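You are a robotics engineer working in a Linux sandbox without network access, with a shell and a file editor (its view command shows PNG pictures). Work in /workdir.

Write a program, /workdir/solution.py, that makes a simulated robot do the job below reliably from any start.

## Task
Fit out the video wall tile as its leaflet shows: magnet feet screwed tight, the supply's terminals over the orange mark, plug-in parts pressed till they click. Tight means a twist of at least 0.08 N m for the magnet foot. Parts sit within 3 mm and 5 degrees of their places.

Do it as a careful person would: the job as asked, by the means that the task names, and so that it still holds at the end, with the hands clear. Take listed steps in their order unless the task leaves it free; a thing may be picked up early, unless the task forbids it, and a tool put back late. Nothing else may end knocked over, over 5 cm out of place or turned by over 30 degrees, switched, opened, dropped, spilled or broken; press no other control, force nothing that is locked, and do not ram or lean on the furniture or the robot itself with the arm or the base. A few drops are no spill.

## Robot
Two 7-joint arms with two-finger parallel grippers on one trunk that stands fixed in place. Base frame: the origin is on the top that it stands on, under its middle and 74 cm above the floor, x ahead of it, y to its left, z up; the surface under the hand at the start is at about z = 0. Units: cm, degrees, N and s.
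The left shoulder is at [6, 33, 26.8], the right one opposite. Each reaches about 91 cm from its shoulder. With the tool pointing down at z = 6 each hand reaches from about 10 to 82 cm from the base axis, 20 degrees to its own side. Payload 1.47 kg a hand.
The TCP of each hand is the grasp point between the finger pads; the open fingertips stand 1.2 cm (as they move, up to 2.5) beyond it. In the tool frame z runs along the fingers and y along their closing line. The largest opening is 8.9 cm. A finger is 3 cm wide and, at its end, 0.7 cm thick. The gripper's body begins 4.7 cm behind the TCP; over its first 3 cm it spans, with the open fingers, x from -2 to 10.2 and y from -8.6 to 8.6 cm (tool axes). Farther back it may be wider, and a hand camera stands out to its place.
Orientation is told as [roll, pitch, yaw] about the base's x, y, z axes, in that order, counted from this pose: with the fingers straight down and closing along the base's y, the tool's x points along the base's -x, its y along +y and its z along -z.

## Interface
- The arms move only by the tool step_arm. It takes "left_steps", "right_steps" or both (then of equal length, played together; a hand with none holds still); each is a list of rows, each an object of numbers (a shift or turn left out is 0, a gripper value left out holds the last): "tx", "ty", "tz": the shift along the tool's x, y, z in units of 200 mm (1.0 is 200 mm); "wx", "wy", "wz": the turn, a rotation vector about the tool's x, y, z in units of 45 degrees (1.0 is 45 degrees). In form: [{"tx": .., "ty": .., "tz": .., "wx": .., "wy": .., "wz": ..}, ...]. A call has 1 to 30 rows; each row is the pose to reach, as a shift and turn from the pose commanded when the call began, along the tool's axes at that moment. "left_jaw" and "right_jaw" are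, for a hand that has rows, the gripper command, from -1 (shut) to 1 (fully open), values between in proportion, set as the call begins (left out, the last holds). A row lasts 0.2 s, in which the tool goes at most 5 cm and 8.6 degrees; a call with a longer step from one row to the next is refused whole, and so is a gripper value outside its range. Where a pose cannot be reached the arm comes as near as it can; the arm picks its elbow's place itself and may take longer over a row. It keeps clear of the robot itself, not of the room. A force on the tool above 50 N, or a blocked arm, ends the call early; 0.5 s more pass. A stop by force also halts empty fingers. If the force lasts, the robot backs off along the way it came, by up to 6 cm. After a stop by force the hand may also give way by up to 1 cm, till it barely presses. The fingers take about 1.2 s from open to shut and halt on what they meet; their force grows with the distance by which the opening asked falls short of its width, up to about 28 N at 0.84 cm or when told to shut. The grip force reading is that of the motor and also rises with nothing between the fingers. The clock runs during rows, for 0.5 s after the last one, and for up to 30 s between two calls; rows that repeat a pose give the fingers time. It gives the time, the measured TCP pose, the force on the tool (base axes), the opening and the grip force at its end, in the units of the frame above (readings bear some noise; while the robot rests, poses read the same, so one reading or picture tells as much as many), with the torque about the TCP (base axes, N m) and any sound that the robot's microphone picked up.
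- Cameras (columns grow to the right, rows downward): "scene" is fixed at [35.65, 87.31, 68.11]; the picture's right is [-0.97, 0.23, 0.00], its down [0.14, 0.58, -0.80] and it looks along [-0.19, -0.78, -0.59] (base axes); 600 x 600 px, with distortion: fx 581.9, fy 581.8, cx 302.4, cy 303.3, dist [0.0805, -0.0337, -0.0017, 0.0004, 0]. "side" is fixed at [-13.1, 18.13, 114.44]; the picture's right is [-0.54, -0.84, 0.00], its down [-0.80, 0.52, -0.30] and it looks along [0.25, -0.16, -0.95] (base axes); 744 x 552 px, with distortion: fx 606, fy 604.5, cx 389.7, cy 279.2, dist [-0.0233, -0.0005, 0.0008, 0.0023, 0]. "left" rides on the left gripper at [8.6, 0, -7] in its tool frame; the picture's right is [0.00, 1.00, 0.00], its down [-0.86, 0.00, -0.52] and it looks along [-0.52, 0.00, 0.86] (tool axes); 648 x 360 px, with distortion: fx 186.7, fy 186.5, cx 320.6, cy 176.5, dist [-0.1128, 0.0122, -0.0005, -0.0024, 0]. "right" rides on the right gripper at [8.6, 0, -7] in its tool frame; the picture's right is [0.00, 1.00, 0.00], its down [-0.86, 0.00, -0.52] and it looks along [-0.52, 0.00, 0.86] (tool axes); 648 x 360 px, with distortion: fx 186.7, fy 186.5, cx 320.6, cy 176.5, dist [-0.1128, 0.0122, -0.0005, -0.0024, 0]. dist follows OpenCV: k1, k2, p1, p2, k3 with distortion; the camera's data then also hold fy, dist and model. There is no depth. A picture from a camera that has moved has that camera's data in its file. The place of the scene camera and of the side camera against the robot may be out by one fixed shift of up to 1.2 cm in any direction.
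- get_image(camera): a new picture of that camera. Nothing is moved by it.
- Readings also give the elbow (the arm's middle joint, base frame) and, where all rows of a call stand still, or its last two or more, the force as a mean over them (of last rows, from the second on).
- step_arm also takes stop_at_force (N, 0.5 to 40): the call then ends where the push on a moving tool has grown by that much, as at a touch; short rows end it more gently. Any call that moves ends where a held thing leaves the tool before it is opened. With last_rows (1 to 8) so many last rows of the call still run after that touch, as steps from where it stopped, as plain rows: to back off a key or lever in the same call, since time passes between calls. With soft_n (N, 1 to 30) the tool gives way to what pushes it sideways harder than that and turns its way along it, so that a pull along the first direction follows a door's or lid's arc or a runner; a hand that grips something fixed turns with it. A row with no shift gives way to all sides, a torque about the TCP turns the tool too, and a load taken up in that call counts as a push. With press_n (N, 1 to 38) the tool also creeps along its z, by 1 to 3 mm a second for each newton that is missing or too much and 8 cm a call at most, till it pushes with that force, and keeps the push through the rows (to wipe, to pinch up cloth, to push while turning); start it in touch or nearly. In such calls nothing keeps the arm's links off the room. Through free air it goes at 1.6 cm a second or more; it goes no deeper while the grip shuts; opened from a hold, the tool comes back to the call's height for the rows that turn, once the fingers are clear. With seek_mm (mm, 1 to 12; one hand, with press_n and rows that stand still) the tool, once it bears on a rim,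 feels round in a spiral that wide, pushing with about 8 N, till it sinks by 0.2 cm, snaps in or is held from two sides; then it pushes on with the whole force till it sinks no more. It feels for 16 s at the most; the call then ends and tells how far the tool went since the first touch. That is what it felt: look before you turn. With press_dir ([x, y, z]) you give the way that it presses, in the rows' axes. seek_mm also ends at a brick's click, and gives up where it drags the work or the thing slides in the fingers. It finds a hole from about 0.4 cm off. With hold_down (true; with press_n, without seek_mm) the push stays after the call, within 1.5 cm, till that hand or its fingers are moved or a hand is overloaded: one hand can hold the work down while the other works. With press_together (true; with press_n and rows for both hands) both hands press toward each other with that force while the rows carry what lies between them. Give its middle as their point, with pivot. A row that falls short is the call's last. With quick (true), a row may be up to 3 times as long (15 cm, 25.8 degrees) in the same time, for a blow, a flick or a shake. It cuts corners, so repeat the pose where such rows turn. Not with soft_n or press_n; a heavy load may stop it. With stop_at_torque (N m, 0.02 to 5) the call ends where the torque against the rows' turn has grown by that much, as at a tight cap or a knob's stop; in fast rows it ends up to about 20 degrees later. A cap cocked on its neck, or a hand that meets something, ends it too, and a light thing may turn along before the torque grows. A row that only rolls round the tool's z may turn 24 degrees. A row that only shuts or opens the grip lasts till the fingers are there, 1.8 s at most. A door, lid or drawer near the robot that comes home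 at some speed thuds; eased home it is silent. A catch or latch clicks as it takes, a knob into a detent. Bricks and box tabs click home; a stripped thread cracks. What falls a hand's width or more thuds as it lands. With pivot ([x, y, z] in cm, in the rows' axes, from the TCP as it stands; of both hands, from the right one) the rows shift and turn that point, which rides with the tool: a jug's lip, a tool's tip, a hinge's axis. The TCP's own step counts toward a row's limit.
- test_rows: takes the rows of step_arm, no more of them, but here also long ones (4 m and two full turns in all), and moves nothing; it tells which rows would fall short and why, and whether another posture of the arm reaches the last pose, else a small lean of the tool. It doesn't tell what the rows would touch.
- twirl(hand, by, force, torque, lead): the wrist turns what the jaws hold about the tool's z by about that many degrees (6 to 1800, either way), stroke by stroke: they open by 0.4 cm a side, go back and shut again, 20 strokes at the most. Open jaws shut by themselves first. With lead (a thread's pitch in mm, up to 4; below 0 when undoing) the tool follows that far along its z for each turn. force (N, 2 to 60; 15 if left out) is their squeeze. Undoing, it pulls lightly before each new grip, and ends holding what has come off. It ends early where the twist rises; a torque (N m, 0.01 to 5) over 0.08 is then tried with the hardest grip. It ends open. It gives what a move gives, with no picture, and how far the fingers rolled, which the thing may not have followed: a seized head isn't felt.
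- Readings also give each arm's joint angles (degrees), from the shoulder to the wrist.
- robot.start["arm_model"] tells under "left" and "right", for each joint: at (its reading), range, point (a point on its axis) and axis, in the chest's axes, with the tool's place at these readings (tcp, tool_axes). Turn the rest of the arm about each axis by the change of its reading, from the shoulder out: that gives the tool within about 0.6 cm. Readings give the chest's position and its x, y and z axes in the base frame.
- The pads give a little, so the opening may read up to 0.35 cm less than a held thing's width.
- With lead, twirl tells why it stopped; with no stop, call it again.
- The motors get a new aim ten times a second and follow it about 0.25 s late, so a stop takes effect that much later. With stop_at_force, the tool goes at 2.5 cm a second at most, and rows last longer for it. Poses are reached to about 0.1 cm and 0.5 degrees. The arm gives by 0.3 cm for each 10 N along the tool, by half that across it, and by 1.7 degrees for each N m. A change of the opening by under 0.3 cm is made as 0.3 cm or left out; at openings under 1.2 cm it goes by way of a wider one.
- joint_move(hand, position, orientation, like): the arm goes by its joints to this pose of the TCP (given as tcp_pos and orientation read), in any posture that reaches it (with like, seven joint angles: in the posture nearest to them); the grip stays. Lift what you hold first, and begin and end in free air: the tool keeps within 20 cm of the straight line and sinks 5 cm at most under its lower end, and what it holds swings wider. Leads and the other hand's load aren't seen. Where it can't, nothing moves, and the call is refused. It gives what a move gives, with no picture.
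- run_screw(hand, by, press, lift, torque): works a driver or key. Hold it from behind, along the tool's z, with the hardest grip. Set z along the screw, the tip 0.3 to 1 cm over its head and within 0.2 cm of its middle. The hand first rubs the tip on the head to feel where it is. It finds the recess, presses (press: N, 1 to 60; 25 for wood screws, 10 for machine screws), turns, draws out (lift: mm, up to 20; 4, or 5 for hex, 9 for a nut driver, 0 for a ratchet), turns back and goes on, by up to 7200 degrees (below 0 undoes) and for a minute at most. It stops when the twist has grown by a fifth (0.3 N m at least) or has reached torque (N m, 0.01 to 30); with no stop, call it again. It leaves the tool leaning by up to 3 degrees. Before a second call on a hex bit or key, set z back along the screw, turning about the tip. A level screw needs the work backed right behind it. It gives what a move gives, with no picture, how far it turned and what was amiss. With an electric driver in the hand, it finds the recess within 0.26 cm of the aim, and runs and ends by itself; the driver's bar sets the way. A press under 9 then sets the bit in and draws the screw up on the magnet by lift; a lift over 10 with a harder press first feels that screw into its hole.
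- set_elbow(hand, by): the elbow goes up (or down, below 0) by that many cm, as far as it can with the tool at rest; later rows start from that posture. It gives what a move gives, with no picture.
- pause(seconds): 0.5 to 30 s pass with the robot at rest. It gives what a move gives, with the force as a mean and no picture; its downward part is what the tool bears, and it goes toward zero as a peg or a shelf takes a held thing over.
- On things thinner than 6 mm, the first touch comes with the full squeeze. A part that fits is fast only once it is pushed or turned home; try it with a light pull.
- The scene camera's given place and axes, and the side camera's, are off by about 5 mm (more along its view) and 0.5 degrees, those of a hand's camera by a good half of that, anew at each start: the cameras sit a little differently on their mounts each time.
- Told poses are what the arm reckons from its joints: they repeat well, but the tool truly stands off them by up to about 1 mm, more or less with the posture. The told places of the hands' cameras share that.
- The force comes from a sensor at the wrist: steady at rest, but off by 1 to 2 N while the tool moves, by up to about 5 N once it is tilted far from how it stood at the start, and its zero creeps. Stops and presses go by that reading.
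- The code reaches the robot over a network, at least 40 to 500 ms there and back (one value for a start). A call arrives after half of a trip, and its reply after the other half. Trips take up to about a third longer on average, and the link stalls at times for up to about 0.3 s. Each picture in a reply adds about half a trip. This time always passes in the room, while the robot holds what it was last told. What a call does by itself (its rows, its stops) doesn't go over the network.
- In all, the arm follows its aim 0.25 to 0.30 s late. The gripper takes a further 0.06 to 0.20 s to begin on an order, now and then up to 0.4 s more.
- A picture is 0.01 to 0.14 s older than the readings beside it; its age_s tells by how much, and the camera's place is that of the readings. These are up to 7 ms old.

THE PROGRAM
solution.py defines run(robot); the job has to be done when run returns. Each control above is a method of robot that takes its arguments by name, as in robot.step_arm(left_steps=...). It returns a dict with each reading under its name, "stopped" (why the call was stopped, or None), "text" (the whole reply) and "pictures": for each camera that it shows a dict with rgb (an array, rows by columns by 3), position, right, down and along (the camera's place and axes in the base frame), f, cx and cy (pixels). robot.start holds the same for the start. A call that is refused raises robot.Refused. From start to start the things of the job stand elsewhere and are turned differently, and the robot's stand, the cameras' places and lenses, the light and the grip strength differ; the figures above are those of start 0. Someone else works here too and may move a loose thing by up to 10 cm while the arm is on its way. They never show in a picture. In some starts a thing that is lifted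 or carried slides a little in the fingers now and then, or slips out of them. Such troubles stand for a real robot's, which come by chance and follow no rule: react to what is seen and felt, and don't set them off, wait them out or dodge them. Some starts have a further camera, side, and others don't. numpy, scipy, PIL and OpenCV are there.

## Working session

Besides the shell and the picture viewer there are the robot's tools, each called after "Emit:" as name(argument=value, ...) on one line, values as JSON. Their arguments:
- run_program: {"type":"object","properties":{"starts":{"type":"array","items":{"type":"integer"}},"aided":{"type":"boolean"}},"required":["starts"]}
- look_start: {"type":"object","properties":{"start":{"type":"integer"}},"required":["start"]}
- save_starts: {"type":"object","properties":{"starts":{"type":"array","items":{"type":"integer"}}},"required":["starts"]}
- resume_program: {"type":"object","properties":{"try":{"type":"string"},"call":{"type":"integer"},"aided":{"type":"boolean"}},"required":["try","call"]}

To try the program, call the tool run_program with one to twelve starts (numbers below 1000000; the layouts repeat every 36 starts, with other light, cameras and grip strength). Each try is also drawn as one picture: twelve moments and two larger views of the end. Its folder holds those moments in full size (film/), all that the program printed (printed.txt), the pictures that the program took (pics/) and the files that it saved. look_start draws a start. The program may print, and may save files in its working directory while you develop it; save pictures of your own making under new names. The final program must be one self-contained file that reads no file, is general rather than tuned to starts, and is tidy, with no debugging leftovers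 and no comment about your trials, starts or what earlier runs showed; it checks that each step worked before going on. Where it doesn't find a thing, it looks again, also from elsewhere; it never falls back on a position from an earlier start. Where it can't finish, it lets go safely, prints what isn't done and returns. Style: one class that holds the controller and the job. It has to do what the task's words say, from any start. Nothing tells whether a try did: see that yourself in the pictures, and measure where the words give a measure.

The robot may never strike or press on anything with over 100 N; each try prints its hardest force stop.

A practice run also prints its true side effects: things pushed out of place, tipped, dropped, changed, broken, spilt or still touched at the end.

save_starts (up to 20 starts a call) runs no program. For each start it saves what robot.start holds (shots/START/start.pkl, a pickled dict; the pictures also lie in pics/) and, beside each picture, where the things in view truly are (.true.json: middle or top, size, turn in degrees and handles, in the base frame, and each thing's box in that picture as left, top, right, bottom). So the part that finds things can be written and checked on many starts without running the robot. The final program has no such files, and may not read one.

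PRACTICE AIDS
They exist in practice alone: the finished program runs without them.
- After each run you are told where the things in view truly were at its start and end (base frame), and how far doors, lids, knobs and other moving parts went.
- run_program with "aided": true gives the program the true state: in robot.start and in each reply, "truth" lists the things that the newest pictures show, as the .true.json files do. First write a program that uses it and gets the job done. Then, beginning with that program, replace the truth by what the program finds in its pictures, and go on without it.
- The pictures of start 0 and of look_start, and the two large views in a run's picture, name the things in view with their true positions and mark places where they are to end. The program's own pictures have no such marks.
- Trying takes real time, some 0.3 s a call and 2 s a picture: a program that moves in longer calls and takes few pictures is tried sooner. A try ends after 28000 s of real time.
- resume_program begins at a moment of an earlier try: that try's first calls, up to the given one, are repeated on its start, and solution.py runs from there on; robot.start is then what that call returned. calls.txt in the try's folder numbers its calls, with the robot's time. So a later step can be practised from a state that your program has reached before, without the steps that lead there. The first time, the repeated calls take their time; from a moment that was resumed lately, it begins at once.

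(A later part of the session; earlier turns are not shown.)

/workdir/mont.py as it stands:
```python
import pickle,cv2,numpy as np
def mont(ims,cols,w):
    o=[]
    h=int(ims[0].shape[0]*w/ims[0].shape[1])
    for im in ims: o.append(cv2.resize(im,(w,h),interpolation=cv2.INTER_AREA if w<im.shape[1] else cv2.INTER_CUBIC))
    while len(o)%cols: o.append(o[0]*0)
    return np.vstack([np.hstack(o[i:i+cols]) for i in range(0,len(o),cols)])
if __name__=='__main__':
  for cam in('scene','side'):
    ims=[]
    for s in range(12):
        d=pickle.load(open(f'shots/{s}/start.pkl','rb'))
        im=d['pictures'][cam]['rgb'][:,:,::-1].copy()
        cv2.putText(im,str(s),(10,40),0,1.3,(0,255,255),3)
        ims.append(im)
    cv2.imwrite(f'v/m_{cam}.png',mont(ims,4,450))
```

```bash
cd /workdir && cat src/j_hand.py src/k_fit.py src/l_job.py
```

```text
    # ------------------------------------------------------------------ handling

    def reach(self, way, place):
        """Brings a hand to where it waits before it comes down on a place."""
        goal = place @ way.pose
        if not self.go(way.hand, way.joints, goal @ HOVER):
            raise Setback("there is no free way for the arm")
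        if not self.can_glide(way.hand, goal @ pose((0, 0, -3)), goal):
            self.failed[way.hand].append(way.joints)
            raise Setback("the arm cannot come down there")

    def grasp(self, hand, part, grasp, in_hand):
        """Closes in on a part, stopping at a touch, and shuts the fingers on it."""
        start, goal, opening = self.tool(hand), part.place @ inv(in_hand), self.width(hand)
        self.failed[hand].append(self.joints(hand))
        self.glide(hand, goal @ pose((0, 0, max((inv(goal) @ start)[2, 3], -4.5))))
        if self.glide(hand, goal, 0.35, stop_at_force=5):
            self.set_jaws(hand, 0)
            if abs(self.width(hand) - grasp.width + 0.05) < min(0.3, 0.5 * grasp.width):
                self.loose = [thing for thing in self.loose if thing is not part]
                short = (inv(self.tool(hand)) @ goal)[:3, 3] * (1, 0, 1)
                self.held[hand], part.in_hand, part.width = part, pose(short) @ in_hand, self.width(hand)
                self.failed[hand].pop()
                return
            self.note("width", self.width(hand))
            self.set_jaws(hand, opening)
        self.glide(hand, start)
        raise Setback("the fingers did not get hold of it")

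    def let_go(self, hand, opening):
        self.held[hand] = None
        self.set_jaws(hand, opening)
        self.glide(hand, self.tool(hand) @ HOVER, 1.5)

    def take(self, part, way):
        """Makes sure from right above that a part is still there, and lifts it."""
        hand = way.hand
        self.set_jaws(hand, way.opening)
        self.reach(way, part.place)
        view = self.see(hand)
        place = align(part.body, part.place, [view], (0.3, 0.3, 0, 0, 0, 4 if part.rest.period else 0))[0]
        like = likeness(view, part.body, place, self.ground_things())
        self.note("take", hand, way.grasp.use, way.grasp.width, way.opening, gap(place, part.place), like, way.cost)
        if like < 0.45 - 0.04 * self.setbacks:
            raise Setback("it is no longer where it was")
        part.place = place
        self.grasp(hand, part, way.grasp, inv(way.pose))
        raised = pose((0, 0, 1.5)) @ self.tool(hand)
        if not (self.glide(hand, raised, 0.4, stop_at_force=12) and self.glide(hand, raised @ pose((0, 0, -4.5)), 1)):
            self.failed[hand].append(way.joints)
            raise Setback("it is caught")

    def ways_down(self, hand, place):
        """The ways to bring a held part to a place."""
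        part = self.held[hand]
        return self.approaches(part, place, [Record(width=part.width, cost=0, pose=inv(part.in_hand))], [hand])

    def put_down(self, hand, first=()):
        """Lays a held part on the open table, in one of some poses if that can be done."""
        part = self.held[hand]
        for place in itertools.chain(first, self.free_places(part)):
            for way in self.ways_down(hand, place)[:1]:
                self.reach(way, place)
                self.glide(hand, pose((0, 0, 2)) @ place @ way.pose)
                self.glide(hand, pose((0, 0, -0.5)) @ place @ way.pose, 0.15, stop_at_force=3)
                part.place, part.like = self.tool(hand) @ part.in_hand, 2
                self.loose.append(part)
                self.let_go(hand, way.opening)
                return
        raise Setback("there is no room to put it down")

    def hand_over(self, giver, fit):
        """Passes a part to the other hand, which takes it by its top."""
        part, taker = self.held[giver], OTHER[giver]
        self.set_jaws(taker, fit.grasp.width + PLAY[0])
        for option in self.meeting(giver, fit):
            take = option.give @ option.take
            if (self.go(giver, option.giving, option.give) and self.travel(taker, option.taking, take @ STAND_OFF[0])
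                    and self.can_glide(taker, take @ STAND_OFF[1], take)):
                break
        else:
            raise Setback("the hands cannot meet")
        views = [self.see(taker)]
        self.glide(taker, take @ STAND_OFF[1])
        views.append(self.see(taker))
        expected = self.tool(giver) @ part.in_hand
        part.place, support = align(part.kind.body, expected, views, (0.3, 0.3, 0.3, 0, 5, 0), self.tool(giver)[:3, :3],
                                    (8, 5, 3, 2, 1.5))
        self.note("meet", gap(part.place, expected), support, (inv(self.tool(giver)) @ part.place)[:3, 3] - part.in_hand[:3, 3], option.cost, option.give[:3, 3])
        taken = Record(**{**vars(part), "rest": part.kind.rests[0], "body": part.kind.body})
        self.grasp(taker, taken, fit.grasp, inv(option.take) @ part.in_hand)
        self.held[giver] = None
        self.set_jaws(giver, part.width + PLAY[1])
        self.glide(giver, self.tool(giver) @ pose((0, 0, -9)), 1.5)

    # ------------------------------------------------------------------ fitting

    def nudge(self, hand, shift):
        """Shifts the pose that a hand is told to keep; under load the hand itself goes less far."""
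        step = np.array(shift) @ self.tool(hand)[:3, :3] / 20
        return self.call("step_arm", **{hand + "_steps": [dict(zip(("tx", "ty", "tz"), map(float, step)))]})

    def touch(self, hand, goal, high, low):
        """Feels downward from one height over a tool pose to another; gives where from that pose the tool stopped."""
        under = goal[2, 3] + high - self.tool(hand)[2, 3]
        if under > 0:
            self.nudge(hand, (0, 0, under + 0.2))
        self.glide(hand, pose((0, 0, high + 0.15)) @ goal, 1)
        self.glide(hand, pose((0, 0, high)) @ goal, 1)
        self.unloaded = self.force(hand)
        self.glide(hand, pose((0, 0, low)) @ goal, 0.1, stop_at_force=3)
        return self.tool(hand)[:3, 3] - goal[:3, 3]

    def push(self, hand, most, lowest=0.0, over=None):
        """Pushes down ever harder till something clicks or the tool is down at a height.

        The tool gives way to the sides, unless it is to stay over a point.
        """
        for _ in range(int(most / 1.5)):
            felt, place = self.force(hand) - self.unloaded, self.tool(hand)[:3, 3]
            if "snap" in self.sounds or felt[2] > most - 1 or place[2] < lowest:
                break
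            aside = 0.022 * felt if over is None else 0.8 * (over - place)
            if self.nudge(hand, (*aside[:2], -np.clip(0.03 * (most - felt[2]), 0.05, 0.2)))["stopped"]:
                break
        self.note("push", felt, self.sounds, self.tool(hand)[2, 3] - lowest, _) if most > 15 else None

    def ease_off(self, hand):
        self.nudge(hand, (self.force(hand) - self.unloaded) * (0.015, 0.015, 0.035))

    def sight(self, hand, seat):
        """Measures the held part and its socket in one picture.

        Gives the tool's pose with the part on its seat, and the line of sight, along which the picture tells little.
        """
        part, view = self.held[hand], self.see(hand)
        held = view.tool @ part.in_hand
        ray = unit(carry(held, part.body.middle) - view.camera[:3, 3])
        across = axes(np.cross(view.tool[:3, 1], ray), ray)
        (place, level_fit), (turned, turned_fit) = (
            align(part.body, held, [view], (0.15, 0.02, 0, 0, turn, 0), across, (6, 4, 3, 2, 1.5)) for turn in (0, 4))
        self.note("in hand", ((carry(place, part.body.middle) - carry(held, part.body.middle)) @ across)[:2],
                  Rotation.from_matrix(turned[:3, :3] @ held[:3, :3].T).as_rotvec(degrees=True) @ across[:, 1], level_fit, turned_fit)
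        if gap(turned, held)[1] > 5 + self.setbacks and turned_fit > level_fit:
            part.in_hand = inv(view.tool) @ turned
            raise Setback("it has turned in the fingers")
        part.in_hand = inv(view.tool) @ place
        view.screens += [(thing.body, thing.place) for thing in self.fitted] + [(part.body, place)]
        tile = align(TILE, self.tile, [view], (0.15, 0.15, 0.05, 0.1, 0.1, 0.3))[0]
        socket = around(TILE, seat[:3, 3], part.body.radius + 1.8)
        tile = align(socket, tile, [view], (0.1, 0.1, 0, 0, 0, 0), reaches=(3, 2, 1.5))[0]
        spot = pose((tile @ seat)[:3, 3], (self.tile @ seat)[:3, :3])
        return min(spot @ part.kind.turns @ inv(part.in_hand), key=lambda tool: gap(tool, view.tool)[1]), ray

    def enter(self, hand, seated, ray):
        """Touches the socket's rim to learn how low the part hangs, then probes till it sinks in or the socket yields."""
        made = self.held[hand].kind
        lower = self.touch(hand, seated @ pose((0, 0.45, 0)), made.rim + 0.9, made.rim - 0.6)[2] - made.rim
        self.note("rim", lower)
        if abs(lower) > 0.6:
            raise Setback("it does not meet its socket")
        seated = pose(lower * ray / ray[2]) @ seated
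        spots = np.array(list(itertools.product(np.arange(-20, 21) / 50, np.arange(-12, 13) / 50, [0])))
        chances = np.exp(-np.linalg.norm(spots / (0.12, 0.07, 1), axis=1))
        spots = spots @ seated[:3, :3].T * (1, 1, 0)
        depth = 0.15 if made.joint == "screwed" else 0.3
        for _ in range(14):
            aim = spots[chances.argmax()]
            touched = self.touch(hand, pose(aim) @ seated, made.rim + 0.3, -0.1)[2]
            if made.joint != "screwed" and touched > made.rim - depth:
                self.push(hand, 11)
            reached = self.tool(hand)[:3, 3] - seated[:3, 3]
            self.note("probe", aim @ seated[:3, :2], reached @ seated[:3, :2], made.rim - touched, made.rim - reached[2])
            if reached[2] < made.rim - depth or touched - reached[2] > 0.1:
                return pose(reached * (1, 1, 0)) @ seated
            self.ease_off(hand)
            for tried, width in ((reached, 0.08), (aim, 0.03)):
                chances *= 1 - 0.97 * np.exp(-(np.linalg.norm((spots - tried)[:, :2], axis=1) / width) ** 4)
        raise Setback("it does not go into its socket")

    def screw(self, hand):
        """Turns a foot till it is tight. The fingers end open."""
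        self.held[hand], turned = None, 0
        for _ in range(5):
            reply = self.call("twirl", hand=hand, by=1500, force=15, torque=0.12, lead=0.7)
            turned += reply.get("fingers rolled", 0)
            if reply["stopped"]:
                break
        self.note("turned", turned, reply["stopped"], self.sounds)
        return "twist" in (reply["stopped"] or "")

    def press_home(self, part):
        """Feels with the shut fingertips whether a part is down in its seat, and presses on it if it is not."""
        top = 9 - cast(part.body, (0, 0, 9), np.array([(0, 0, 8)]))[1][0]
        for _ in range(3):
            way = min(self.approaches(part, part.place, grasps("press", 0, (0, 0, top - 0.15))), default=None,
                      key=lambda way: way.cost + max(85 - way.joints[3], 0) / 10 + 4 * self.failures_near(way.hand, way.joints)
                      + np.abs(way.joints - self.joints(way.hand)).max() / 60)
            if way is None:
                break
            hand, home = way.hand, part.place @ way.pose
            self.set_jaws(hand, 0)
            self.reach(way, part.place)
            height = self.touch(hand, home, part.kind.rim + 0.6, -0.4)[2]
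            self.note("top", hand, height)
            if 0.17 < height < part.kind.rim + 0.3:
                self.push(hand, 47 if part.kind.joint == "plugged" else 25, home[2, 3] - 0.3, self.tool(hand)[:3, 3])
                self.ease_off(hand)
            self.glide(hand, home @ HOVER, 1.5)
            if abs(height) <= 0.17 or "snap" in self.sounds:
                return True
            if not 0 < height < part.kind.rim + 0.3:
                break
            self.failed[hand].append(way.joints)
        return False

    def install(self, hand, seat):
        """Sets a held part into a seat and makes sure that it is fast there."""
        part, ways = self.held[hand], self.ways_down(hand, self.tile @ seat)
        if not ways:
            raise Setback("it cannot be fitted as it is held")
        self.reach(ways[0], self.tile @ seat)
        self.glide(hand, pose((0, 0, 3.5)) @ self.tile @ seat @ ways[0].pose)
        self.sounds = ""
        seated = self.enter(hand, *self.sight(hand, seat))
        if part.kind.joint == "screwed":
            fast = self.screw(hand)
        else:
            self.push(hand, 38 if part.kind.joint == "plugged" else 24, seated[2, 3] - 0.15)
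            fast = "snap" in self.sounds
            self.ease_off(hand)
        self.note("at", self.tool(hand)[:3, 3] - seated[:3, 3])
        part.place, part.like = self.tile @ seat, 2
        self.loose.append(part)
        self.let_go(hand, ways[0].opening)
        view = self.see(hand)
        place, support = align(part.body, part.place, [view], (0.15, 0.15, 0, 0, 0, 1))
        self.note("seated", gap(place, part.place), support, likeness(view, part.body, place, self.ground_things()))
        if not (fast or part.kind.joint != "screwed" and self.press_home(part)):
            self.upset.append(part.kind.name)
            raise Setback("it is not fast in its seat")
        part.seat = seat
        self.loose = [thing for thing in self.loose if thing is not part]
        self.fitted.append(part)

    # ------------------------------------------------------------------ the job

    def free_seats(self, made):
        return [seat for seat in made.seats if all(thing.seat is not seat for thing in self.fitted)]

    def move_aside(self, thing):
        """Lays a part down on the open table."""
        part = self.examine(thing)
        plan = self.plan(part, aside=True)
        if plan is None:
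            raise Setback(f"the {part.kind.name} cannot be moved aside")
        self.take(part, plan.way)
        self.put_down(plan.way.hand, [plan.relay])

    def free_tight_spot(self, made):
        """Moves a part that would be hard to get at once the earlier ones stand on the tile; tells if there was one."""
        earlier = itertools.takewhile(lambda other: other is not made, PARTS)
        besides = [Record(body=other.body, place=self.tile @ seat) for other in earlier for seat in other.seats]
        for thing in self.loose:
            if thing.kind is made and np.abs(carry(inv(self.tile), middle(thing))).max() < 26:
                now, later = (min((way.cost for way in self.approaches(thing, thing.place, made.grasps, HANDS, more)),
                                  default=99) for more in ([], besides))
                if later > now + 3:
                    self.note("tight", now, later)
                    self.move_aside(thing)
                    return True
        return False

    def advance(self, made):
        """Fits a part of a kind to one of its free seats, or else does what has to come first."""
        found = [thing for thing in self.loose if thing.kind is made and thing.like > 0]
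        if not found:
            self.upset.append(made.name)
            self.survey(np.vstack([SPOTS, (-3, 0)]) + self.random.uniform(-7, 7, (len(SPOTS) + 1, 2)), made)
            raise Setback("none was known, so the table was searched again")
        part = self.examine(max(found, key=lambda thing: thing.like))
        plan, rest = self.plan(part), part.rest
        if plan is None:
            near = [thing for thing in self.loose
                    if thing is not part and box_distances(carry(part.place, part.body.points), blocks_of([thing])).min() < 4]
            if near:
                self.move_aside(near[self.setbacks % len(near)])
            raise Setback("the fingers had no room to take it")
        self.take(part, plan.way)
        if plan.relay is not None:
            return self.put_down(plan.way.hand, [plan.relay])
        if plan.fit.hand != plan.way.hand:
            self.hand_over(plan.way.hand, plan.fit)
            if made.body.radius > 3.5 and any(rest is fallen for fallen in made.fallen):
                return self.put_down(plan.fit.hand)
        self.install(plan.fit.hand, plan.seat)
        self.setbacks = 0
        self.log(made.name, "fitted")

    def recover(self):
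        """Draws the hands back from what they are near, and lays down what they hold."""
        for hand in sorted(HANDS, key=lambda hand: bool(self.held[hand])):
            back = self.tool(hand) @ pose((0, 0, -5))
            now, then = self.clearance(hand, np.vstack([self.joints(hand), self.inverse(hand, back, [self.joints(hand)])[0]]),
                                       self.obstacles())
            if now < min(1.5, then):
                self.glide(hand, back, 0.5, stop_at_force=15)
        for hand in HANDS:
            if self.held[hand]:
                self.put_down(hand)

    def persist(self, step, made, done, tries):
        """Repeats a step for a kind of part till it is done, and begins anew after each setback."""
        self.setbacks = 0
        for _ in range(2 * tries * len(made.seats)):
            try:
                self.recover()
                if done(step(made)):
                    return True
            except (Setback, self.robot.Refused) as setback:
                self.log(f"{made.name}: {setback}")
                self.setbacks += 1
            if self.setbacks >= tries:
                break
        return False

    def withdraw(self):
        """Leaves the hands empty and clear of the work."""
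        for _ in range(3):
            try:
                self.recover()
                break
            except (Setback, self.robot.Refused) as setback:
                self.log(setback)
        for hand in HANDS:
            if self.held[hand]:
                self.held[hand] = None
                self.glide(hand, pose((0, 0, -14)) @ self.tool(hand), 0.5, stop_at_force=4)
                self.let_go(hand, self.width(hand) + PLAY[0])
            self.go(hand, self.homes[hand][0])

    def run(self):
        try:
            self.find_tile()
            self.survey(SPOTS)
            for made in PARTS:
                self.persist(self.free_tight_spot, made, lambda moved: not moved, 4)
            for made in PARTS:
                if not self.persist(self.advance, made, lambda _: not self.free_seats(made), 20):
                    raise Setback(f"gave up on the {made.name}")
        except (Setback, self.robot.Refused) as setback:
            self.log(setback)
        self.withdraw()
        missing = [f"{made.name} ({len(self.free_seats(made))})" for made in PARTS if self.free_seats(made)]
        self.log("not fitted: " + ", ".join(missing) if missing else "the tile is fitted out")


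def run(robot):
    TileFitter(robot).run()
```

```bash
cd /workdir && cat src/b_vision.py; cat lg.sh sb.sh ed.py vt.py | head -c 5000
```

```text
# ---------------------------------------------------------------------- shapes and how they look

def tone(rgb):
    """Two hue values that shade hardly changes, and brightness."""
    red, green, blue = np.moveaxis(np.asarray(rgb, np.float32), -1, 0)
    total = red + green + blue + 30
    return np.stack([3 * (red - green) / total, 1.5 * (red + green - 2 * blue) / total, np.sqrt(total / 400)], -1)


def is_table(tones):
    return (tones[..., 0] < -0.18) & (tones[..., 0] > -0.6) & (tones[..., 1] > -0.4) & (tones[..., 1] < 0.05)


PALETTE = dict(table=(100, 150, 148), white=(190, 192, 186), silver=(152, 157, 152), grey=(105, 105, 108),
               steel=(80, 104, 104), dark=(68, 69, 69), black=(35, 36, 36), red=(186, 70, 64), orange=(210, 125, 62),
               yellow=(205, 168, 57), gold=(148, 128, 62), blue=(60, 100, 165), green=(45, 77, 56))
TONES = {name: tone(rgb) for name, rgb in PALETTE.items()}
LEVEL = 1.2


def prisms(colour, outline, low, high, taper, at):
    """Convex solids: an outline drawn up from low to high at each of some places."""
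    return [(colour, np.c_[outline + place, np.full(len(outline), low)],
             np.c_[outline * taper + place, np.full(len(outline), high)]) for place in np.reshape(at, (-1, 2))]


def slab(colour, half_x, half_y, low, high, at=(0, 0)):
    return prisms(colour, np.array([(1, 1), (-1, 1), (-1, -1), (1, -1)]) * (half_x, half_y), low, high, 1, at)


def drum(colour, radius, low, high, at=(0, 0), taper=1.0):
    angles = np.linspace(0, 2 * np.pi, 24 if radius > 0.5 else 12, endpoint=False)
    return prisms(colour, np.c_[np.cos(angles), np.sin(angles)] * radius * 1.005, low, high, taper, at)


def mirrored(x, y):
    return sorted({(x, y), (-x, y), (x, -y), (-x, -y)})


def both(x, y):
    return (x, y), (x, -y)


def shape(*groups, spacing=0.3):
    """Faces and edge samples of a thing made of convex solids. Solids without a colour only hide others."""
    solids = [solid for group in groups for solid in group]
    normals, offsets, starts, samples = [], [], [], []
    for index, (colour, lower, upper) in enumerate(solids):
        first, count = len(normals), len(lower)
        sides = unit(np.cross(np.roll(lower, -1, 0) - lower, upper - lower))
        normals += [*sides, (0, 0, -1), (0, 0, 1)]
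        offsets += [*(sides * lower).sum(1), -lower[0, 2], upper[0, 2]]
        starts.append(first)
        for side in range(count if colour else 0):
            for start, end, face in ((lower[side], lower[(side + 1) % count], count),
                                     (upper[side], upper[(side + 1) % count], count + 1),
                                     (lower[side], upper[side], (side - 1) % count)):
                pieces = int(np.ceil(np.linalg.norm(end - start) / spacing - 0.2))
                samples += [(*(start + (end - start) * (piece + 0.5) / pieces), *(end - start) / pieces,
                             index, first + side, first + face) for piece in range(pieces)]
    samples, corners = np.reshape(samples, (-1, 9)), np.vstack([np.vstack(solid[1:]) for solid in solids])
    return Record(normals=np.float32(normals), offsets=np.float32(offsets), starts=starts, corners=corners,
                  points=samples[:, :3], tangents=samples[:, 3:6], owners=samples[:, 6].astype(int),
                  faces=samples[:, 7:].astype(int), middle=(corners.min(0) + corners.max(0)) / 2,
                  radius=np.linalg.norm(np.ptp(corners, axis=0)) / 2,
                  boxes=[(lower.min(0), upper.max(0)) for _, lower, upper in solids if upper[0, 2] > lower[0, 2] + 0.05],
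                  tones=np.array([TONES.get(solid[0], (np.nan,) * 3) for solid in solids] + [(np.nan,) * 3]))


def around(body, point, radius):
    """A body of whose outlines only those near a point count."""
    near = np.linalg.norm(body.points - point, axis=1) < radius
    return Record(**{**vars(body), **{name: getattr(body, name)[near] for name in ("points", "tangents", "owners", "faces")}})


def cast(body, eye, points):
    """The first solid on each ray from the eye through a point (or -1), and how far along it is met (point = 1)."""
    room = body.offsets - body.normals @ np.float32(eye)
    slope = np.float32(points - eye) @ body.normals.T
    slope[slope == 0] = 1e-9
    meets = room / slope
    enters = np.maximum.reduceat(np.where(slope < 0, meets, -np.inf), body.starts, axis=1)
    leaves = np.minimum.reduceat(np.where(slope > 0, meets, np.inf), body.starts, axis=1)
    enters[(enters > leaves) | (leaves < 0)] = np.inf
    depth = enters.min(axis=1)
    return np.where(np.isfinite(depth), enters.argmin(axis=1), -1), depth


def gripper_shape(width):
    """What hides things from the hand's own camera, in the tool frame."""
    tip, inner = tip_depth(width), width / 2
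    return shape(slab(None, 1.55, 0.4, tip - 4, tip - 0.05, both(0, inner + 0.38)),
                 slab(None, 1.5, 0.4, tip - 4.4, tip - 0.7, both(0, inner + 1.05)),
                 slab(None, 1.8, 3.3, -7, tip - 3.7, both(0, inner + 3.4)), slab(None, 2.7, 5.6, -14, -4.4))


def top_view(body, rest, scale, margin):
    """A body from above, in a square picture: its tones, where it lies, and where it or a margin round it lies."""
    reach = int((np.linalg.norm(carry(rest, body.corners)[:, :2], axis=1).max() + margin) * scale) + 1
    fine = (np.arange(3 * (2 * reach + 1)) - 3 * reach - 1) / (3 * scale)
    points = np.stack([*np.meshgrid(fine, fine), np.zeros((len(fine),) * 2)], -1)
    hit = np.array([cast(body, carry(inv(rest), (0, 0, 300)), carry(inv(rest), row))[0] for row in points])
    counts = (ndimage.distance_transform_edt(hit < 0) <= 3 * scale * margin) & ((hit < 0) | (body.tones[hit, 2] > 0))
    layers = np.dstack([np.nan_to_num(body.tones[hit]), body.tones[hit, 2] > 0, counts])
    return cv2.resize(np.float32(layers), (2 * reach + 1,) * 2, interpolation=cv2.INTER_AREA)


# ---------------------------------------------------------------------- pictures

def project(view, points):
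    """Pixels of base-frame points."""
    local = (points - view.camera[:3, 3]) @ view.camera[:3, :3]
    x, y = np.moveaxis(local[..., :2] / np.maximum(local[..., 2:], 0.01), -1, 0).clip(-4, 4)
    k1, k2, p1, p2, k3 = view.lens
    square = x * x + y * y
    gain = 1 + square * (k1 + square * (k2 + square * k3))
    return np.stack([x * gain + 2 * p1 * x * y + p2 * (square + 2 * x * x),
                     y * gain + p1 * (square + 2 * y * y) + 2 * p2 * x * y], -1) * view.focal + view.centre


def sample(image, pixels):
    pixels = np.float32(pixels)
    return cv2.remap(image, pixels[..., 0], pixels[..., 1], cv2.INTER_LINEAR, borderMode=cv2.BORDER_REPLICATE)


def visible(view, points):
    """Which points lie in the picture with no part of the robot or the leaflet before them."""
    pixels = project(view, points)
    shown = ((pixels > 5) & (pixels < view.size - 6)).all(-1)
    eye = view.camera[:3, 3]
    for body, place in view.screens:
        shown[shown] = cast(body, carry(inv(place), eye), carry(inv(place), points[shown]))[1] > 0.98
    sight, to_balls = np.float32(points[shown] - eye), np.float32(view.balls[:, :3] - eye)
    along = unit(sight).astype(np.float32) @ to_balls.T
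    shown[shown] = ~(((to_balls ** 2).sum(1) - along ** 2 < view.balls[:, 3] ** 2) & (along > 0)
                     & (along < np.linalg.norm(sight, axis=1)[:, None])).any(1)
    return shown


def find_edges(view, body, place, reach):
    """Looks for the body's outlines in a picture, up to reach pixels to either side of where they should be."""
    eye = carry(inv(place), view.camera[:3, 3])
    normals = body.normals[body.faces]
    facing = (normals * (body.points - eye)[:, None]).sum(-1) < 0
    kept = np.flatnonzero(facing[:, 0] != facing[:, 1])
    kept = kept[visible(view, carry(place, body.points[kept]))]
    points, tangents = body.points[kept], body.tangents[kept]
    outward = unit(np.cross(tangents, points - eye)) * np.linalg.norm(points - eye, axis=1)[:, None] / view.focal[0]
    outward *= np.sign((outward * normals[kept].sum(1)).sum(1))[:, None]
    inner, outer = cast(body, eye, points - outward)[0], cast(body, eye, points + outward)[0]
    clear = (inner == body.owners[kept]) & (body.tones[inner] != body.tones[outer]).any(1)
    clear &= (outer < 0) | np.isfinite(body.tones[outer, 0])
    if clear.sum() < 4:
        return None
    points, tangents, outward, inner, outer = (values[clear] for values in (points, tangents, outward, inner, outer))
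    pixels = project(view, carry(place, points))
    along = (project(view, carry(place, points + 0.1 * tangents)) - pixels) * 10
    across = unit(along[:, ::-1] * (1, -1))
    across *= np.sign((across * (project(view, carry(place, points + outward)) - pixels)).sum(1))[:, None]
    steps = np.arange(-reach - 1.25, reach + 1.3, 0.5)
    profile = np.mean([sample(view.tones, (pixels + shift * along)[:, None] + across[:, None] * steps[:, None])
                       for shift in (-0.33, 0, 0.33)], axis=0)
    behind = sample(view.tones, (pixels + across * (reach + 1.5))[:, None])[:, 0]
    contrast = body.tones[inner] - np.where(outer[:, None] < 0, behind, body.tones[outer])
    slope = ((profile[:, :-3] - profile[:, 3:]) * unit(contrast)[:, None]).sum(-1)
    steps = steps[:-3] + 0.75
    best = (slope * (1 - 0.3 * (steps / reach) ** 2))[:, 1:-1].argmax(1) + 1
    before, peak, after = (slope[np.arange(len(best)), best + shift] for shift in (-1, 0, 1))
    offset = steps[best] + np.clip(0.25 * (before - after) / np.minimum(before - 2 * peak + after, -1e-6), -0.5, 0.5)
    return Record(view=view, points=points, across=across, goal=(pixels * across).sum(1) + offset, offset=offset,
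                  length=np.minimum(np.linalg.norm(along, axis=1), 5), owners=inner,
                  trust=np.clip((peak - 0.02) / 0.08, 0, 1) * (np.maximum(before, after) < 1.1 * peak))


def align(body, place, views, freedom, turned=np.eye(3), reaches=(4, 3, 2, 1.5)):
    """Moves a body till its outlines lie on the pictures' edges.

    freedom says how far it may shift along and turn about the axes `turned`. Returns the pose and the
    share of the outline that was found.
    """
    frame = pose(carry(place, body.middle), turned)
    scale = np.r_[freedom[:3], np.radians(freedom[3:])]
    amount, support = np.zeros(6), 0.0

    def moved(by):
        return frame @ twist(by * scale) @ inv(frame) @ place

    def misses(by):
        now = moved(by)
        return np.concatenate([(project(edge.view, carry(now, edge.points)) * edge.across).sum(1) - edge.goal
                               for edge in edges])

    for reach in reaches:
        edges = [edge for edge in (find_edges(view, body, moved(amount), reach) for view in views) if edge]
        if not edges:
            return place, 0.0
        trust, length = (np.concatenate([getattr(edge, name) for edge in edges]) for name in ("trust", "length"))
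        miss = misses(amount)
        jacobian = np.column_stack([(misses(amount + nudge) - miss) / 0.01 for nudge in 0.01 * np.eye(6)])
        for spread in (0.6 * reach, 0.4 * reach, 0.3 * reach, 0.3 * reach):
            weighted = jacobian.T * trust * length / (1 + (miss / spread) ** 2)
            change = -np.linalg.solve(weighted @ jacobian + np.eye(6), weighted @ miss + amount)
            amount, miss = amount + change, miss + jacobian @ change
        support = float(np.average(trust * (np.abs(miss) < 1), weights=length))
    return moved(amount), support


def backdrop(eye, known, points):
    """The tones that the table and the known things would show through some points, and how high they lie."""
    tones, depth = np.tile(TONES["table"], (len(points), 1)), np.full(len(points), np.inf)
    rays = unit(points - eye)
    for thing in known:
        near = np.flatnonzero(np.linalg.norm(np.cross(rays, middle(thing) - eye), axis=1) < thing.body.radius)
        hit, met = cast(thing.body, carry(inv(thing.place), eye), carry(inv(thing.place), points[near]))
        front = (met < depth[near]) & (thing.body.tones[hit, 2] > 0)
        tones[near[front]], depth[near[front]] = thing.body.tones[hit[front]], met[front]
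    return tones, np.where(np.isfinite(depth), eye[2] + (points[:, 2] - eye[2]) * np.minimum(depth, 9), 0)


def scan(view, known, centre, size, within=None):
    """A level square of a picture: how it differs from what the table and the known things alone would show."""
    eye, corner = view.camera[:3, 3], np.array(centre[:2]) - size / 2
    steps = (np.arange(5 * size) + 0.5) / 5
    points = np.stack([*np.meshgrid(corner[0] + steps, corner[1] + steps), np.full((5 * size,) * 2, LEVEL)], -1)
    coarse = points[2::5, 2::5].reshape(-1, 3)
    distance = np.linalg.norm(coarse - eye, axis=1)
    shown = (((eye[2] - LEVEL) / distance) ** 3 > 0.25) & visible(view, coarse) & (within is None or within(coarse))
    shown = cv2.resize(np.float32(shown).reshape(size, size), (5 * size,) * 2) > 0.7
    expected, surface = backdrop(eye, known, points.reshape(-1, 3))
    expected = cv2.GaussianBlur(expected.reshape(points.shape), (0, 0), 0.8)
    return Record(view=view, corner=corner, size=size, expected=expected, surface=surface.reshape(shown.shape),
                  change=(sample(view.tones, project(view, points)) - expected) * shown[..., None])


def search(patch, rest, least):
    """Places in a scan that look like a thing at rest, each with a score and with how much of the scan it explains."""
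    eye, pad = patch.view.camera[:3, 3], len(rest.picture) // 2
    change, expected = (cv2.copyMakeBorder(
        cv2.resize(layer, (patch.size * rest.scale,) * 2, interpolation=cv2.INTER_AREA), *[pad] * 4, border)
        for layer, border in ((patch.change, cv2.BORDER_CONSTANT), (patch.expected, cv2.BORDER_REPLICATE)))
    mixed, energy = np.dstack([change, -(change * expected).sum(-1)]), (change ** 2).sum(-1)
    zoom = (eye[2] - LEVEL) / (eye[2] - rest.height - min(patch.surface[(5 * patch.size // 2,) * 2], 2.4))
    turned = np.array([cv2.warpAffine(rest.picture, cv2.getRotationMatrix2D((pad, pad), -yaw, zoom),
                                      rest.picture.shape[:2]) for yaw in rest.yaws])
    contrast = (turned[..., :3] ** 2).sum() / len(turned) + cv2.matchTemplate(
        np.dstack([expected, (expected ** 2).sum(-1)]),
        (turned[..., :4] * turned[..., 3:4]).mean(0) * np.float32([-2, -2, -2, 1]), cv2.TM_CCORR)
    overlaps = [cv2.matchTemplate(mixed, layers[..., :4].copy(), cv2.TM_CCORR) for layers in turned]
    scores = [2 * overlap / (cv2.matchTemplate(energy + 0.004, layers[..., 4].copy(), cv2.TM_CCORR) + contrast)
              for overlap, layers in zip(overlaps, turned)]
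    best, finds = np.max(scores, axis=0), []
    for row, column in np.argwhere((best == ndimage.maximum_filter(best, pad)) & (best > least)):
        turn = np.argmax([score[row, column] for score in scores])
        ground = patch.surface[row * 5 // rest.scale, column * 5 // rest.scale]
        point = np.r_[patch.corner + (np.array([column, row]) + 0.5) / rest.scale, LEVEL]
        point += (eye - point) * (ground + rest.height - LEVEL) / (eye[2] - LEVEL)
        finds.append(Record(kind=rest.kind, rest=rest, body=rest.body, view=patch.view, score=best[row, column],
                            gain=(2 * overlaps[turn] - contrast)[row, column] / rest.scale ** 2,
                            place=flat(*point[:2], ground, rest.yaws[turn]) @ rest.pose))
    return sorted(finds, key=lambda find: -find.score)


def middle(thing):
    return carry(thing.place, thing.body.middle)


def blocks_of(things):
    return [block(thing.place, *box) for thing in things for box in thing.body.boxes]


def likeness(view, body, place, known):
    """How well a picture shows the body at a place, and not round it: 1 at best, 0 if it is hidden."""
    eye, centre = view.camera[:3, 3], carry(place, body.middle)
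    facing = axes(np.cross(view.camera[:3, 1], centre - eye), centre - eye)
    steps = np.linspace(-1, 1, int(np.clip(14 * body.radius, 36, 64))) * (body.radius + 0.7)
    grid = centre + np.stack(np.meshgrid(steps, steps), -1) @ facing[:, :2].T
    points = grid.reshape(-1, 3)
    hit, depth = cast(body, carry(inv(place), eye), carry(inv(place), points))
    shown = visible(view, eye + (points - eye) * np.minimum(depth, 1)[:, None])
    away, nearest = ndimage.distance_transform_edt((hit < 0).reshape(grid.shape[:2]), steps[1] - steps[0],
                                                   return_indices=True)
    wanted = body.tones[hit.reshape(away.shape)[tuple(nearest)].ravel()]
    shown &= wanted[:, 2] > 0
    inside, around = shown & (hit >= 0), shown & (away.ravel() > 0.15) & (away.ravel() < 0.8)
    if inside.sum() < 0.35 * (hit >= 0).sum() or around.sum() < 10:
        return 0.0
    seen, ground = sample(view.tones, project(view, grid)).reshape(-1, 3), backdrop(eye, known, points)[0]
    ground += np.median((seen - ground)[around], axis=0)
    seen, wanted = seen - ground, wanted - ground
    contrast = (wanted ** 2).sum(1)
    agreement = np.maximum(2 * (seen * wanted).sum(1) / ((seen ** 2).sum(1) + contrast + 1e-3), 0)
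    weight = contrast / (contrast + 0.03) + 1e-6
    return float(np.average(agreement[inside], weights=weight[inside])
                 * (1 - np.average(agreement[around] ** 2, weights=weight[around])))
#!/bin/bash
# lg.sh run start [from-time] [to-time]
grep -v "^\[[0-9]*\] pic" runs/$1_start$2/log.txt | awk -v a=${3:-0} -v b=${4:-99999} '{t=substr($1,2)+0; if(!/^\[/ || (t>=a&&t<=b))print}' | sed 's/  */ /g; s/\[ /\[/g; s/ \]/\]/g; s/the twist at the wrist rose to the torque asked for/tight/; s/magnet foot/foot/' | cut -c1-170
#!/bin/bash
# setbacks only
for s in ${@:2}; do echo "== $s"; ./lg.sh $1 $s | grep -v "\] -- \|TRUE\|in hand\|measured\| at \[\|\] take \|\] rim\|\] probe\|\] turned\|\] seated\|\] meet\|\] push.*snap\| fitted$" | sed 's/it is not where it was thought to be/notthere/; s/none was known, so the table was searched again/SURVEY/; s/the fingers did not get hold of it/nohold/; s/it slipped out of the fingers/SLIP/; s/the arm cannot come down there/nodown/; s/no camera gets a view of it/noview/; s/locating //; s/carrying //; s/power //; s/receiving //; s/mean None //' | grep -v "refused\|no travel" | cut -c1-130 | awk '{k=$0; sub(/^\[[0-9]*\] /,"",k); if(k==p){n++} else {if(n)printf " x%d",n+1; printf "\n%s",$0; n=0}; p=k} END{if(n)printf " x%d",n+1; print ""}' | awk 'NF{ if(length(l)+length($0)<190) l=l" | "$0; else {print l; l=$0}} END{print l}' | head -c ${CAP:-1500}; echo; done
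def sub(p,a,b,n=1):
    p='/workdir/src/'+p+'.py' if '.' not in p else p
    s=open(p).read(); assert s.count(a)>=1,(p,a); open(p,'w').write(s.replace(a,b) if n==0 else s.replace(a,b,n))
def cut(p,a,b,new):
    p='/workdir/src/'+p+'.py' if '.' not in p else p
    s=open(p).read(); i=s.index(a); j=s.index(b,i) if b else len(s); open(p,'w').write(s[:i]+new+s[j:])
"""dev helpers for vision tests"""
import pickle,sys,glob,time,os
os.system('cd /workdir && python3 -c "import glob;open(\'core.py\',\'w\').write(\'\'.join(open(f).read() for f in sorted(glob.glob(\'src/*.py\'))))"')
from core import *
import core
from mont import mont
np.set_printoptions(precision=2,suppress=True,linewidth=170)
NOM=pose((8.65,0,-7.1),axes((0,1,0),(-.5175,0,.8557)))
def toolof(rd,h): return pose(rd[h+'_tcp_pos'],Rotation.from_euler('xyz',rd[h+'_orientation'],degrees=True).as_matrix()@DOWN)
def mkview(p,mount=NOM,gain=1.,rd=None,h=None):
    rd=rd or p['rd']; h=h or p['cam']; T=toolof(rd,h)
    rgb=cv2.GaussianBlur(np.float32(p['rgb']),(0,0),.5)*np.float32(gain)
    return Record(rgb=p['rgb'],tones=tone(rgb),camera=T@mount,tool=T,hand=h,width=rd[h+'_width'],focal=np.array([p['f'],p['fy']]),centre=np.array([p['cx'],p['cy']]),lens=p['dist'],size=np.array([648,360]),screens=[(gripper_shape(rd[h+'_width']),T)],balls=np.zeros((0,4)))
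def overlay(view,body,place,n=400,reach=2,half=None,edges=True,at=None):
    uv=project(view,carry(place,body.corners)); c=(uv.min(0)+uv.max(0))/2 if at is None else np.array(at); half=half or (uv.max(0)-uv.min(0)).max()/2+6
    k=n/(2*half); M=np.array([[-k,0,n/2+k*c[0]],[0,-k,n/2+k*c[1]]])
    im=cv2.warpAffine(view.rgb[:,:,::-1],M,(n,n),flags=cv2.INTER_CUBIC); im=((im/255)**.75*290).clip(0,255).astype(np.uint8)
    e=find_edges(view,body,place,reach) if edges else None
    if e:
        px=project(view,carry(place,e.points)); q=px+e.across*e.offset[:,None]
        for a,b,t in zip(px@M[:,:2].T+M[:,2],q@M[:,:2].T+M[:,2],e.trust):
            cv2.circle(im,tuple(np.int32(a*16)),20,(255,0,255),-1,cv2.LINE_AA,4)
            if t>.3: cv2.line(im,tuple(np.int32(a*16)),tuple(np.int32(b*16)),(0,255,0),1,cv2.LINE_AA,4)
    return im
def load(r):
    f=open(glob.glob(f'/workdir/runs/{r}/pics.pkl')[0],'rb'); L=[]
    while f.peek(1):
        p=pickle.load(f); L+=p if isinstance(p,list) else [dict(p,rgb=cv2.imdecode(p['rgb'],1))]
    return L
def label(im,t): cv2.putText(im,str(t),(3,14),0,.45,(0,255,255),1,cv2.LINE_AA); return im
def vec(T): return np.r_[T[:3,3],Rotation.from_matrix(T[:3,:3]).as_rotvec(degrees=True)]
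from scipy.optimize import least_squares
from scipy.spatial import cKDTree
def bundle(build,x0,sig,obs,reaches=(3,2,1.5,1.5),names=None):
    """build(x)->dict of bodies ; obs(x)->list of (bodykey, place, view). Gauss-Newton on x with prior sig"""
    x=np.array(x0,float); sig=np.array(sig,float)
    for reach in reaches:
        B=build(x); O=obs(x); E=[]
        for k,T,v in O:
            e=find_edges(v,B[k],T,reach)
            if e:
                key=np.c_[B[k].points,B[k].owners]; e.idx=cKDTree(key).query(np.c_[e.points,e.owners])[1]
            E.append(e)
        def res(x,B2=None):
            B2=B2 or build(x)
            if any(len(B2[k].points)!=len(B[k].points) for k in B): return None
            return np.concatenate([(project(v,carry(T,B2[k].points[e.idx]))*e.across).sum(1)-e.goal for (k,T,v),e in zip(obs(x),E) if e])
        r=res(x); J=[]
        for i in range(len(x)):
            for h in(1e-3,-1e-3):
                d=np.zeros(len(x));d[i]=h; r2=res(x+d)
                if r2 is not None: J.append((r2-r)/h); break
            else: J.append(0*r)
        J=np.array(J).T; w0=np.concatenate([e.trust*e.length for e in E if e])
        for sp in(.6*reach,.4*reach,.3*reach,.3*reach,.3*reach):
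```

```bash
cd /workdir && ls runs | tail -12; ./lg.sh 025 45 | grep -n "turned in the\|thud\|SURVEY\|none was" | head -8; ./lg.sh 025 45 | head -c 5000
```

```text
016_start1
016_start3
016_start5
023_start0
023_start3
025_start37
025_start44
025_start45
025_start48
025_start57
025_start63
026_start57
57:[970] foot: it has turned in the fingers
85:[1138] > step_arm r tcp [46.56 8.09 5.43] F [0.6 1.5 0.] mean None M [-0.2 0.1 0.01] w 3.61 | {'heard': 'thud'}
[52] -- foot
[94] measured 0 [12.05 -23.49 1.17] [1.74 1.74 0.94] 0.0
[104] take left move 1.96 3.46 [0.02 0.] 0.75 2.7
[127] -- foot
[136] measured 0 [39.96 7.95 1.15] [1.62 1.61 0.96] 0.0
[160] take right fit 1.96 3.46 [0.15 0.] 0.82 0.0
[180] TRUE right [0.07 -0.01 -0.05] tilt 3 0.14
[180] in hand [-0.03 0.02] 0.34 0.68 0.68
[186] rim -0.01
[190] probe [0. 0.] [0.03 0.02] 0.23 0.23
[337] turned 2145.0 tight 
[337] at [-0.05 0.02 0.02]
[340] seated [0.14 0.] 0.76 0.39
[340] foot fitted
[340] -- foot
[353] measured 0 [15.21 -40.34 1.15] [1.77 1.47 0.96] 0.0
[375] take right move 1.96 3.46 [0.09 0.] 0.78 4.04
[413] -- foot
[423] measured 0 [40.07 8. 1.19] [1.75 1.73 0.86] 0.0
[431] take right fit 1.96 3.46 [0.02 0.] 0.81 0.0
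[448] TRUE right [0.11 0. 0.01] tilt 1 0.28
[448] in hand [-0.01 0.] -0.79 0.57 0.57
[454] rim -0.01
[458] probe [0. 0.] [-0.08 0.03] 0.28 0.28
[606] turned 2139.0 tight 
[606] at [0.03 -0.05 -0.05]
[610] seated [0.13 0.] 0.75 0.4
[610] foot fitted
[610] -- foot
[620] measured 1 [25.96 2.04 1.09] [1.78 1.7 1.52] 90.0
[629] measured 1 [22.31 6.3 0.8] [1.74 1.44 1.43] 90.0
[635] take right move 5.3 6.8 [0.06 0.15] 0.86 0.15
[641] width 0.0
[645] foot: the fingers did not get hold of it
[645] -- foot
[654] measured 0 [32.34 7.21 1.19] [1.71 1.7 0.84] 0.0
[670] take left fit 1.96 3.46 [0.16 0.] 0.82 0.25
[689] TRUE left [0. 0.03 0.06] tilt 2 0.5
[689] in hand [0.01 0.01] 1.44 0.72 0.74
[694] rim 0.06
[699] probe [0. 0.] [-0. -0.01] 0.25 0.25
[859] turned 2124.0 tight 
[859] at [0.02 -0.02 -0.42]
[863] seated [0.05 0.] 0.76 0.47
[863] foot fitted
[863] -- foot
[872] measured 1 [25.91 2.15 0.98] [1.69 1.68 1.56] 90.0
[878] take left move 1.96 3.46 [0.08 0.31] 0.68 1.29
[899] -- foot
[908] measured 1 [38.22 6.21 0.98] [1.63 1.38 1.34] 90.0
[914] take left give 1.96 3.46 [0.07 0.69] 0.55 0.15
[940] TRUE left [0.01 0.05 -0.04] tilt 60 60.0
[943] TRUE left [0. 0.06 -0.03] tilt 60 60.0
[943] meet [0.19 1.67] 0.89 [0. 0.15 -0.11] 3.73 [47.09 8.63 10.48]
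[970] TRUE right [0.05 -0.02 0.07] tilt 2 0.28
[970] in hand [-0.07 0.01] -6.27 0.49 0.64
[970] foot: it has turned in the fingers
[997] -- foot
[1006] measured 1 [40.26 8.63 0.98] [0.81 0.77 0.74] 90.0
[1012] measured 1 [40.26 8.63 0.98] [0.55 0.53 0.5] 90.0
[1012] foot: it is not where it was thought to be
[1012] -- foot
[1028] measured 1 [15.7 -52.6 1.04] [0.72 0.72 0.71] 90.0
[1033] measured 1 [15.54 -52.42 1.32] [0.76 0.71 0.69] 90.0
[1033] foot: it is not where it was thought to be
[1033] -- foot
[1039] measured 1 [11.23 -34.18 0.98] [1.22 1.08 1.08] 90.0
[1039] measured 1 [11.23 -34.18 0.98] [1.22 1.08 1.08] 90.0
[1039] foot: the fingers had no room to take it
[1039] -- foot
[1039] foot: no camera gets a view of it
[1039] -- foot
[1054] measured 0 [38.07 17.74 1.15] [0.87 0.84 0.77] 0.0
[1062] measured 0 [38.12 17.57 1.15] [0.83 0.77 0.76] 0.0
[1062] foot: it is not where it was thought to be
[1062] -- foot
[1069] measured 1 [5.95 -26.99 0.98] [0.83 0.77 0.74] 90.0
[1069] measured 1 [5.95 -26.99 0.98] [0.83 0.77 0.74] 90.0
[1069] foot: it is not where it was thought to be
[1069] -- foot
[1086] measured 1 [18.66 -47.37 0.93] [1.09 1.08 1.08] 90.0
[1091] measured 1 [18.65 -47.35 0.91] [1. 0.98 0.86] 90.0
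[1104] measured 0 [18.02 -56.85 0.85] [1.53 1.23 1.12] 0.0
[1112] take right move 3.48 4.98 [0.04 0.03] 0.7 0.55
[1138] > step_arm r tcp [46.56 8.09 5.43] F [0.6 1.5 0.] mean None M [-0.2 0.1 0.01] w 3.61 | {'heard': 'thud'}
[1144] foot: the fingers had no room to take it
[1144] -- foot
[1159] measured 1 [18.65 -47.4 0.97] [1.06 1.06 1.] 90.0
[1164] measured 1 [18.64 -47.39 0.98] [0.98 0.96 0.86] 90.0
[1164] foot: it is not where it was thought to be
[1164] -- foot
[1190] measured 1 [18.13 -41.51 2.23] [0.75 0.74 0.74] 90.0
[1200] measured 1 [18.16 -41.54 2.21] [0.84 0.82 0.82] 90.0
[1200] foot: it is not where it was thought to be
[1200] -- foot
[1215] measured 1 [18.15 -33.74 2.35] [0.75 0.69 0.66] 90.0
[1222] measured 1 [18.15 -33.88 2.29] [0.63 0.58 0.55] 90.0
[1222] foot: it is not where it was thought to be
[1222] -- foot
[1236] measured 1 [10.09 -29.16 0.98] [1.01 0.94 0.94] 90.0
[1241] measured 1 [10.12 -29.2 0.98] [1.08 0.95 0.92] 90.0
[1241] foot: no camera gets a view of it
[1241] -- foot
[1253] measured 1 [18.12 -34.51 2.16] [0.75 0.71 0.71] 90.0
[1260] measured 1 [18.12 -34.63 2.29] [0.64 0.58 0.58] 90.0
[1260] foot: it is not where it was thought to be
[1260] -- foot
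[1275] measured 1 [18.78 -46.61 0.98] [0.88 0.86 0.86] 90.0
[1282] measured 1 [18.93 -46.62 0.98] [0.8 0.79 0.79] TILTED 101.8
[1282] foot: it is not where it was thought to be
[1282] -- foot
[1292] measured 1 [7.15 -27.82 0.98] [1.17 1.16 1.13] 90.0
[1292] measured 1 [7.15 -27.82 0.98] [1.17 1.16 1.13] 90.0
[1292] foot: the fingers had no room to take it
[1292] -- foot
[1305] measured 1 [18.13 -34.16 2.31] [0.78 0.72 0.68] 90.0
[1313] measured 1 [18.15 -34.17 2.25] [0.65 0.58 0.56] 90.0
[1313] foot: it is not where it was thought to be
[1313] -- foot
[1326] measured 
```

```bash
cd /workdir && export OMP_NUM_THREADS=1 OPENBLAS_NUM_THREADS=1; tail -c 2500 vt.py; grep "\] pic" runs/025_start45/log.txt | awk '{t=substr($1,2)+0; if(t>900&&t<1050)print}'; ls runs/025_start45 runs/025_start45/film; cat runs/025_start45/calls.txt | awk '{print}' | sed -n '1,3p'
```

```text
nd(3),'support',np.average(abs(r)<1,weights=w0).round(2))
    return x
def revw(v,mount): return Record(**{**vars(v),'camera':v.tool@mount})
def tw(x): return twist(np.r_[x[:3],np.radians(x[3:6])])
def replay(run,start):
    """a fitter with the run's calibration, and views of all its pictures"""
    from fake import Fake
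    d=glob.glob(f'/workdir/runs/{run}_start{start}')[0]; P=pickle.load(open(d+'/pics.pkl','rb')); c=pickle.load(open(d+'/cal.pkl','rb'))
    k=TileFitter(Fake(start%36)); k.tile=c[0]; k.leaflet=c[0]@pose((15.9,0,0))
    for h in HANDS: k.cameras[h].mount,k.cameras[h].gain=c[1][h]
    V=[]
    for p in P:
        k.state=p['rd']; h=p['cam']; v=k.viewpoint(h,k.joints(h),k.joints(OTHER[h]),k.tool(h))
        v.rgb=np.clip(p['rgb']*k.cameras[h].gain,0,255).astype(np.uint8); v.tones=k.develop(h,cv2.GaussianBlur(np.float32(p['rgb']),(0,0),.5)); v.tag=p['tag']; v.truth=p['truth']; v.rd=p['rd']; V.append(v)
    return k,V
def zoom(v,X,half,n=300):
    X=np.array(X,float); d=unit(X-v.camera[:3,3]); ex=unit(np.cross(d,(0,1,0.01))*-1); ey=np.cross(d,ex)
    a=(np.arange(n)+.5)/n*2*half-half; A,B=np.meshgrid(a,a)
    uv=np.float32(project(v,X+A[...,None]*ex+B[...,None]*ey))
    return cv2.remap(v.rgb,uv[...,0],uv[...,1],cv2.INTER_CUBIC)[:,:,::-1].copy()
def bestviews(V,X,n=2):
    X=np.array(X,float); W=[v for v in V if visible(v,X[None])[0]]
    return sorted(W,key=lambda v:np.linalg.norm(v.camera[:3,3]-X))[:n]
K={k.name:k for k in PARTS+HOLDERS}
def views(run,start):
    """a fitter and views of all pictures of a full run, each with the calibration of its time"""
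    from fake import Fake
    P=load(f'{run}_start{start}'); k=TileFitter(Fake(start%36)); V=[]
    for p in P:
        k.state=p['rd']; h=p['cam']
        if 'mount' in p: k.cameras[h].mount,k.cameras[h].gain,k.tile,k.leaflet=p['mount'],p['gain'],p['tile'],p['leaflet']
        v=k.viewpoint(h,k.joints(h),k.joints(OTHER[h]),k.tool(h)); v.focal=np.array([p['f'],p['fy']]); v.centre=np.array([p['cx'],p['cy']]); v.lens=p['dist']
        v.rgb=np.clip(p['rgb']*k.cameras[h].gain,0,255).astype(np.uint8); v.tones=k.develop(h,cv2.GaussianBlur(np.float32(p['rgb']),(0,0),.5)); v.tag=p['tag']; v.truth=p['truth']; v.rd=p['rd']; v.p=p
        th=lambda L:[Record(kind=K[n],body=K[n].body,place=T) for n,T in L]
        v.fitted,v.holders=th(p.get('fitted',[])),th(p.get('holders',[])); V.append(v)
    return k,V
def save(ims,cols,w=None): cv2.imwrite('/workdir/v/a.png',mont(ims,cols,w or ims[0].shape[1]))
[903] pic 39 examine l
[908] pic 40 examine l
[914] pic 41 take l
[940] pic 42 hand_over r
[943] pic 43 hand_over r
[970] pic 44 sight r
[1001] pic 45 examine r
[1006] pic 46 examine r
[1012] pic 47 examine r
[1022] pic 48 examine r
[1028] pic 49 examine r
[1033] pic 50 examine r
[1039] pic 51 examine r
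runs/025_start45:
calls.txt
film
film.png
log.txt
pics
pics.pkl
printed.txt
solution.py
states.pkl

runs/025_start45/film:
00_0s.png
01_23s.png
02_84s.png
03_111s.png
04_140s.png
05_177s.png
06_368s.png
07_458s.png
08_648s.png
09_868s.png
10_1136s.png
11_1396s.png
1 0.1 s get_image
2 0.3 s get_image
3 3.1 s joint_move
```

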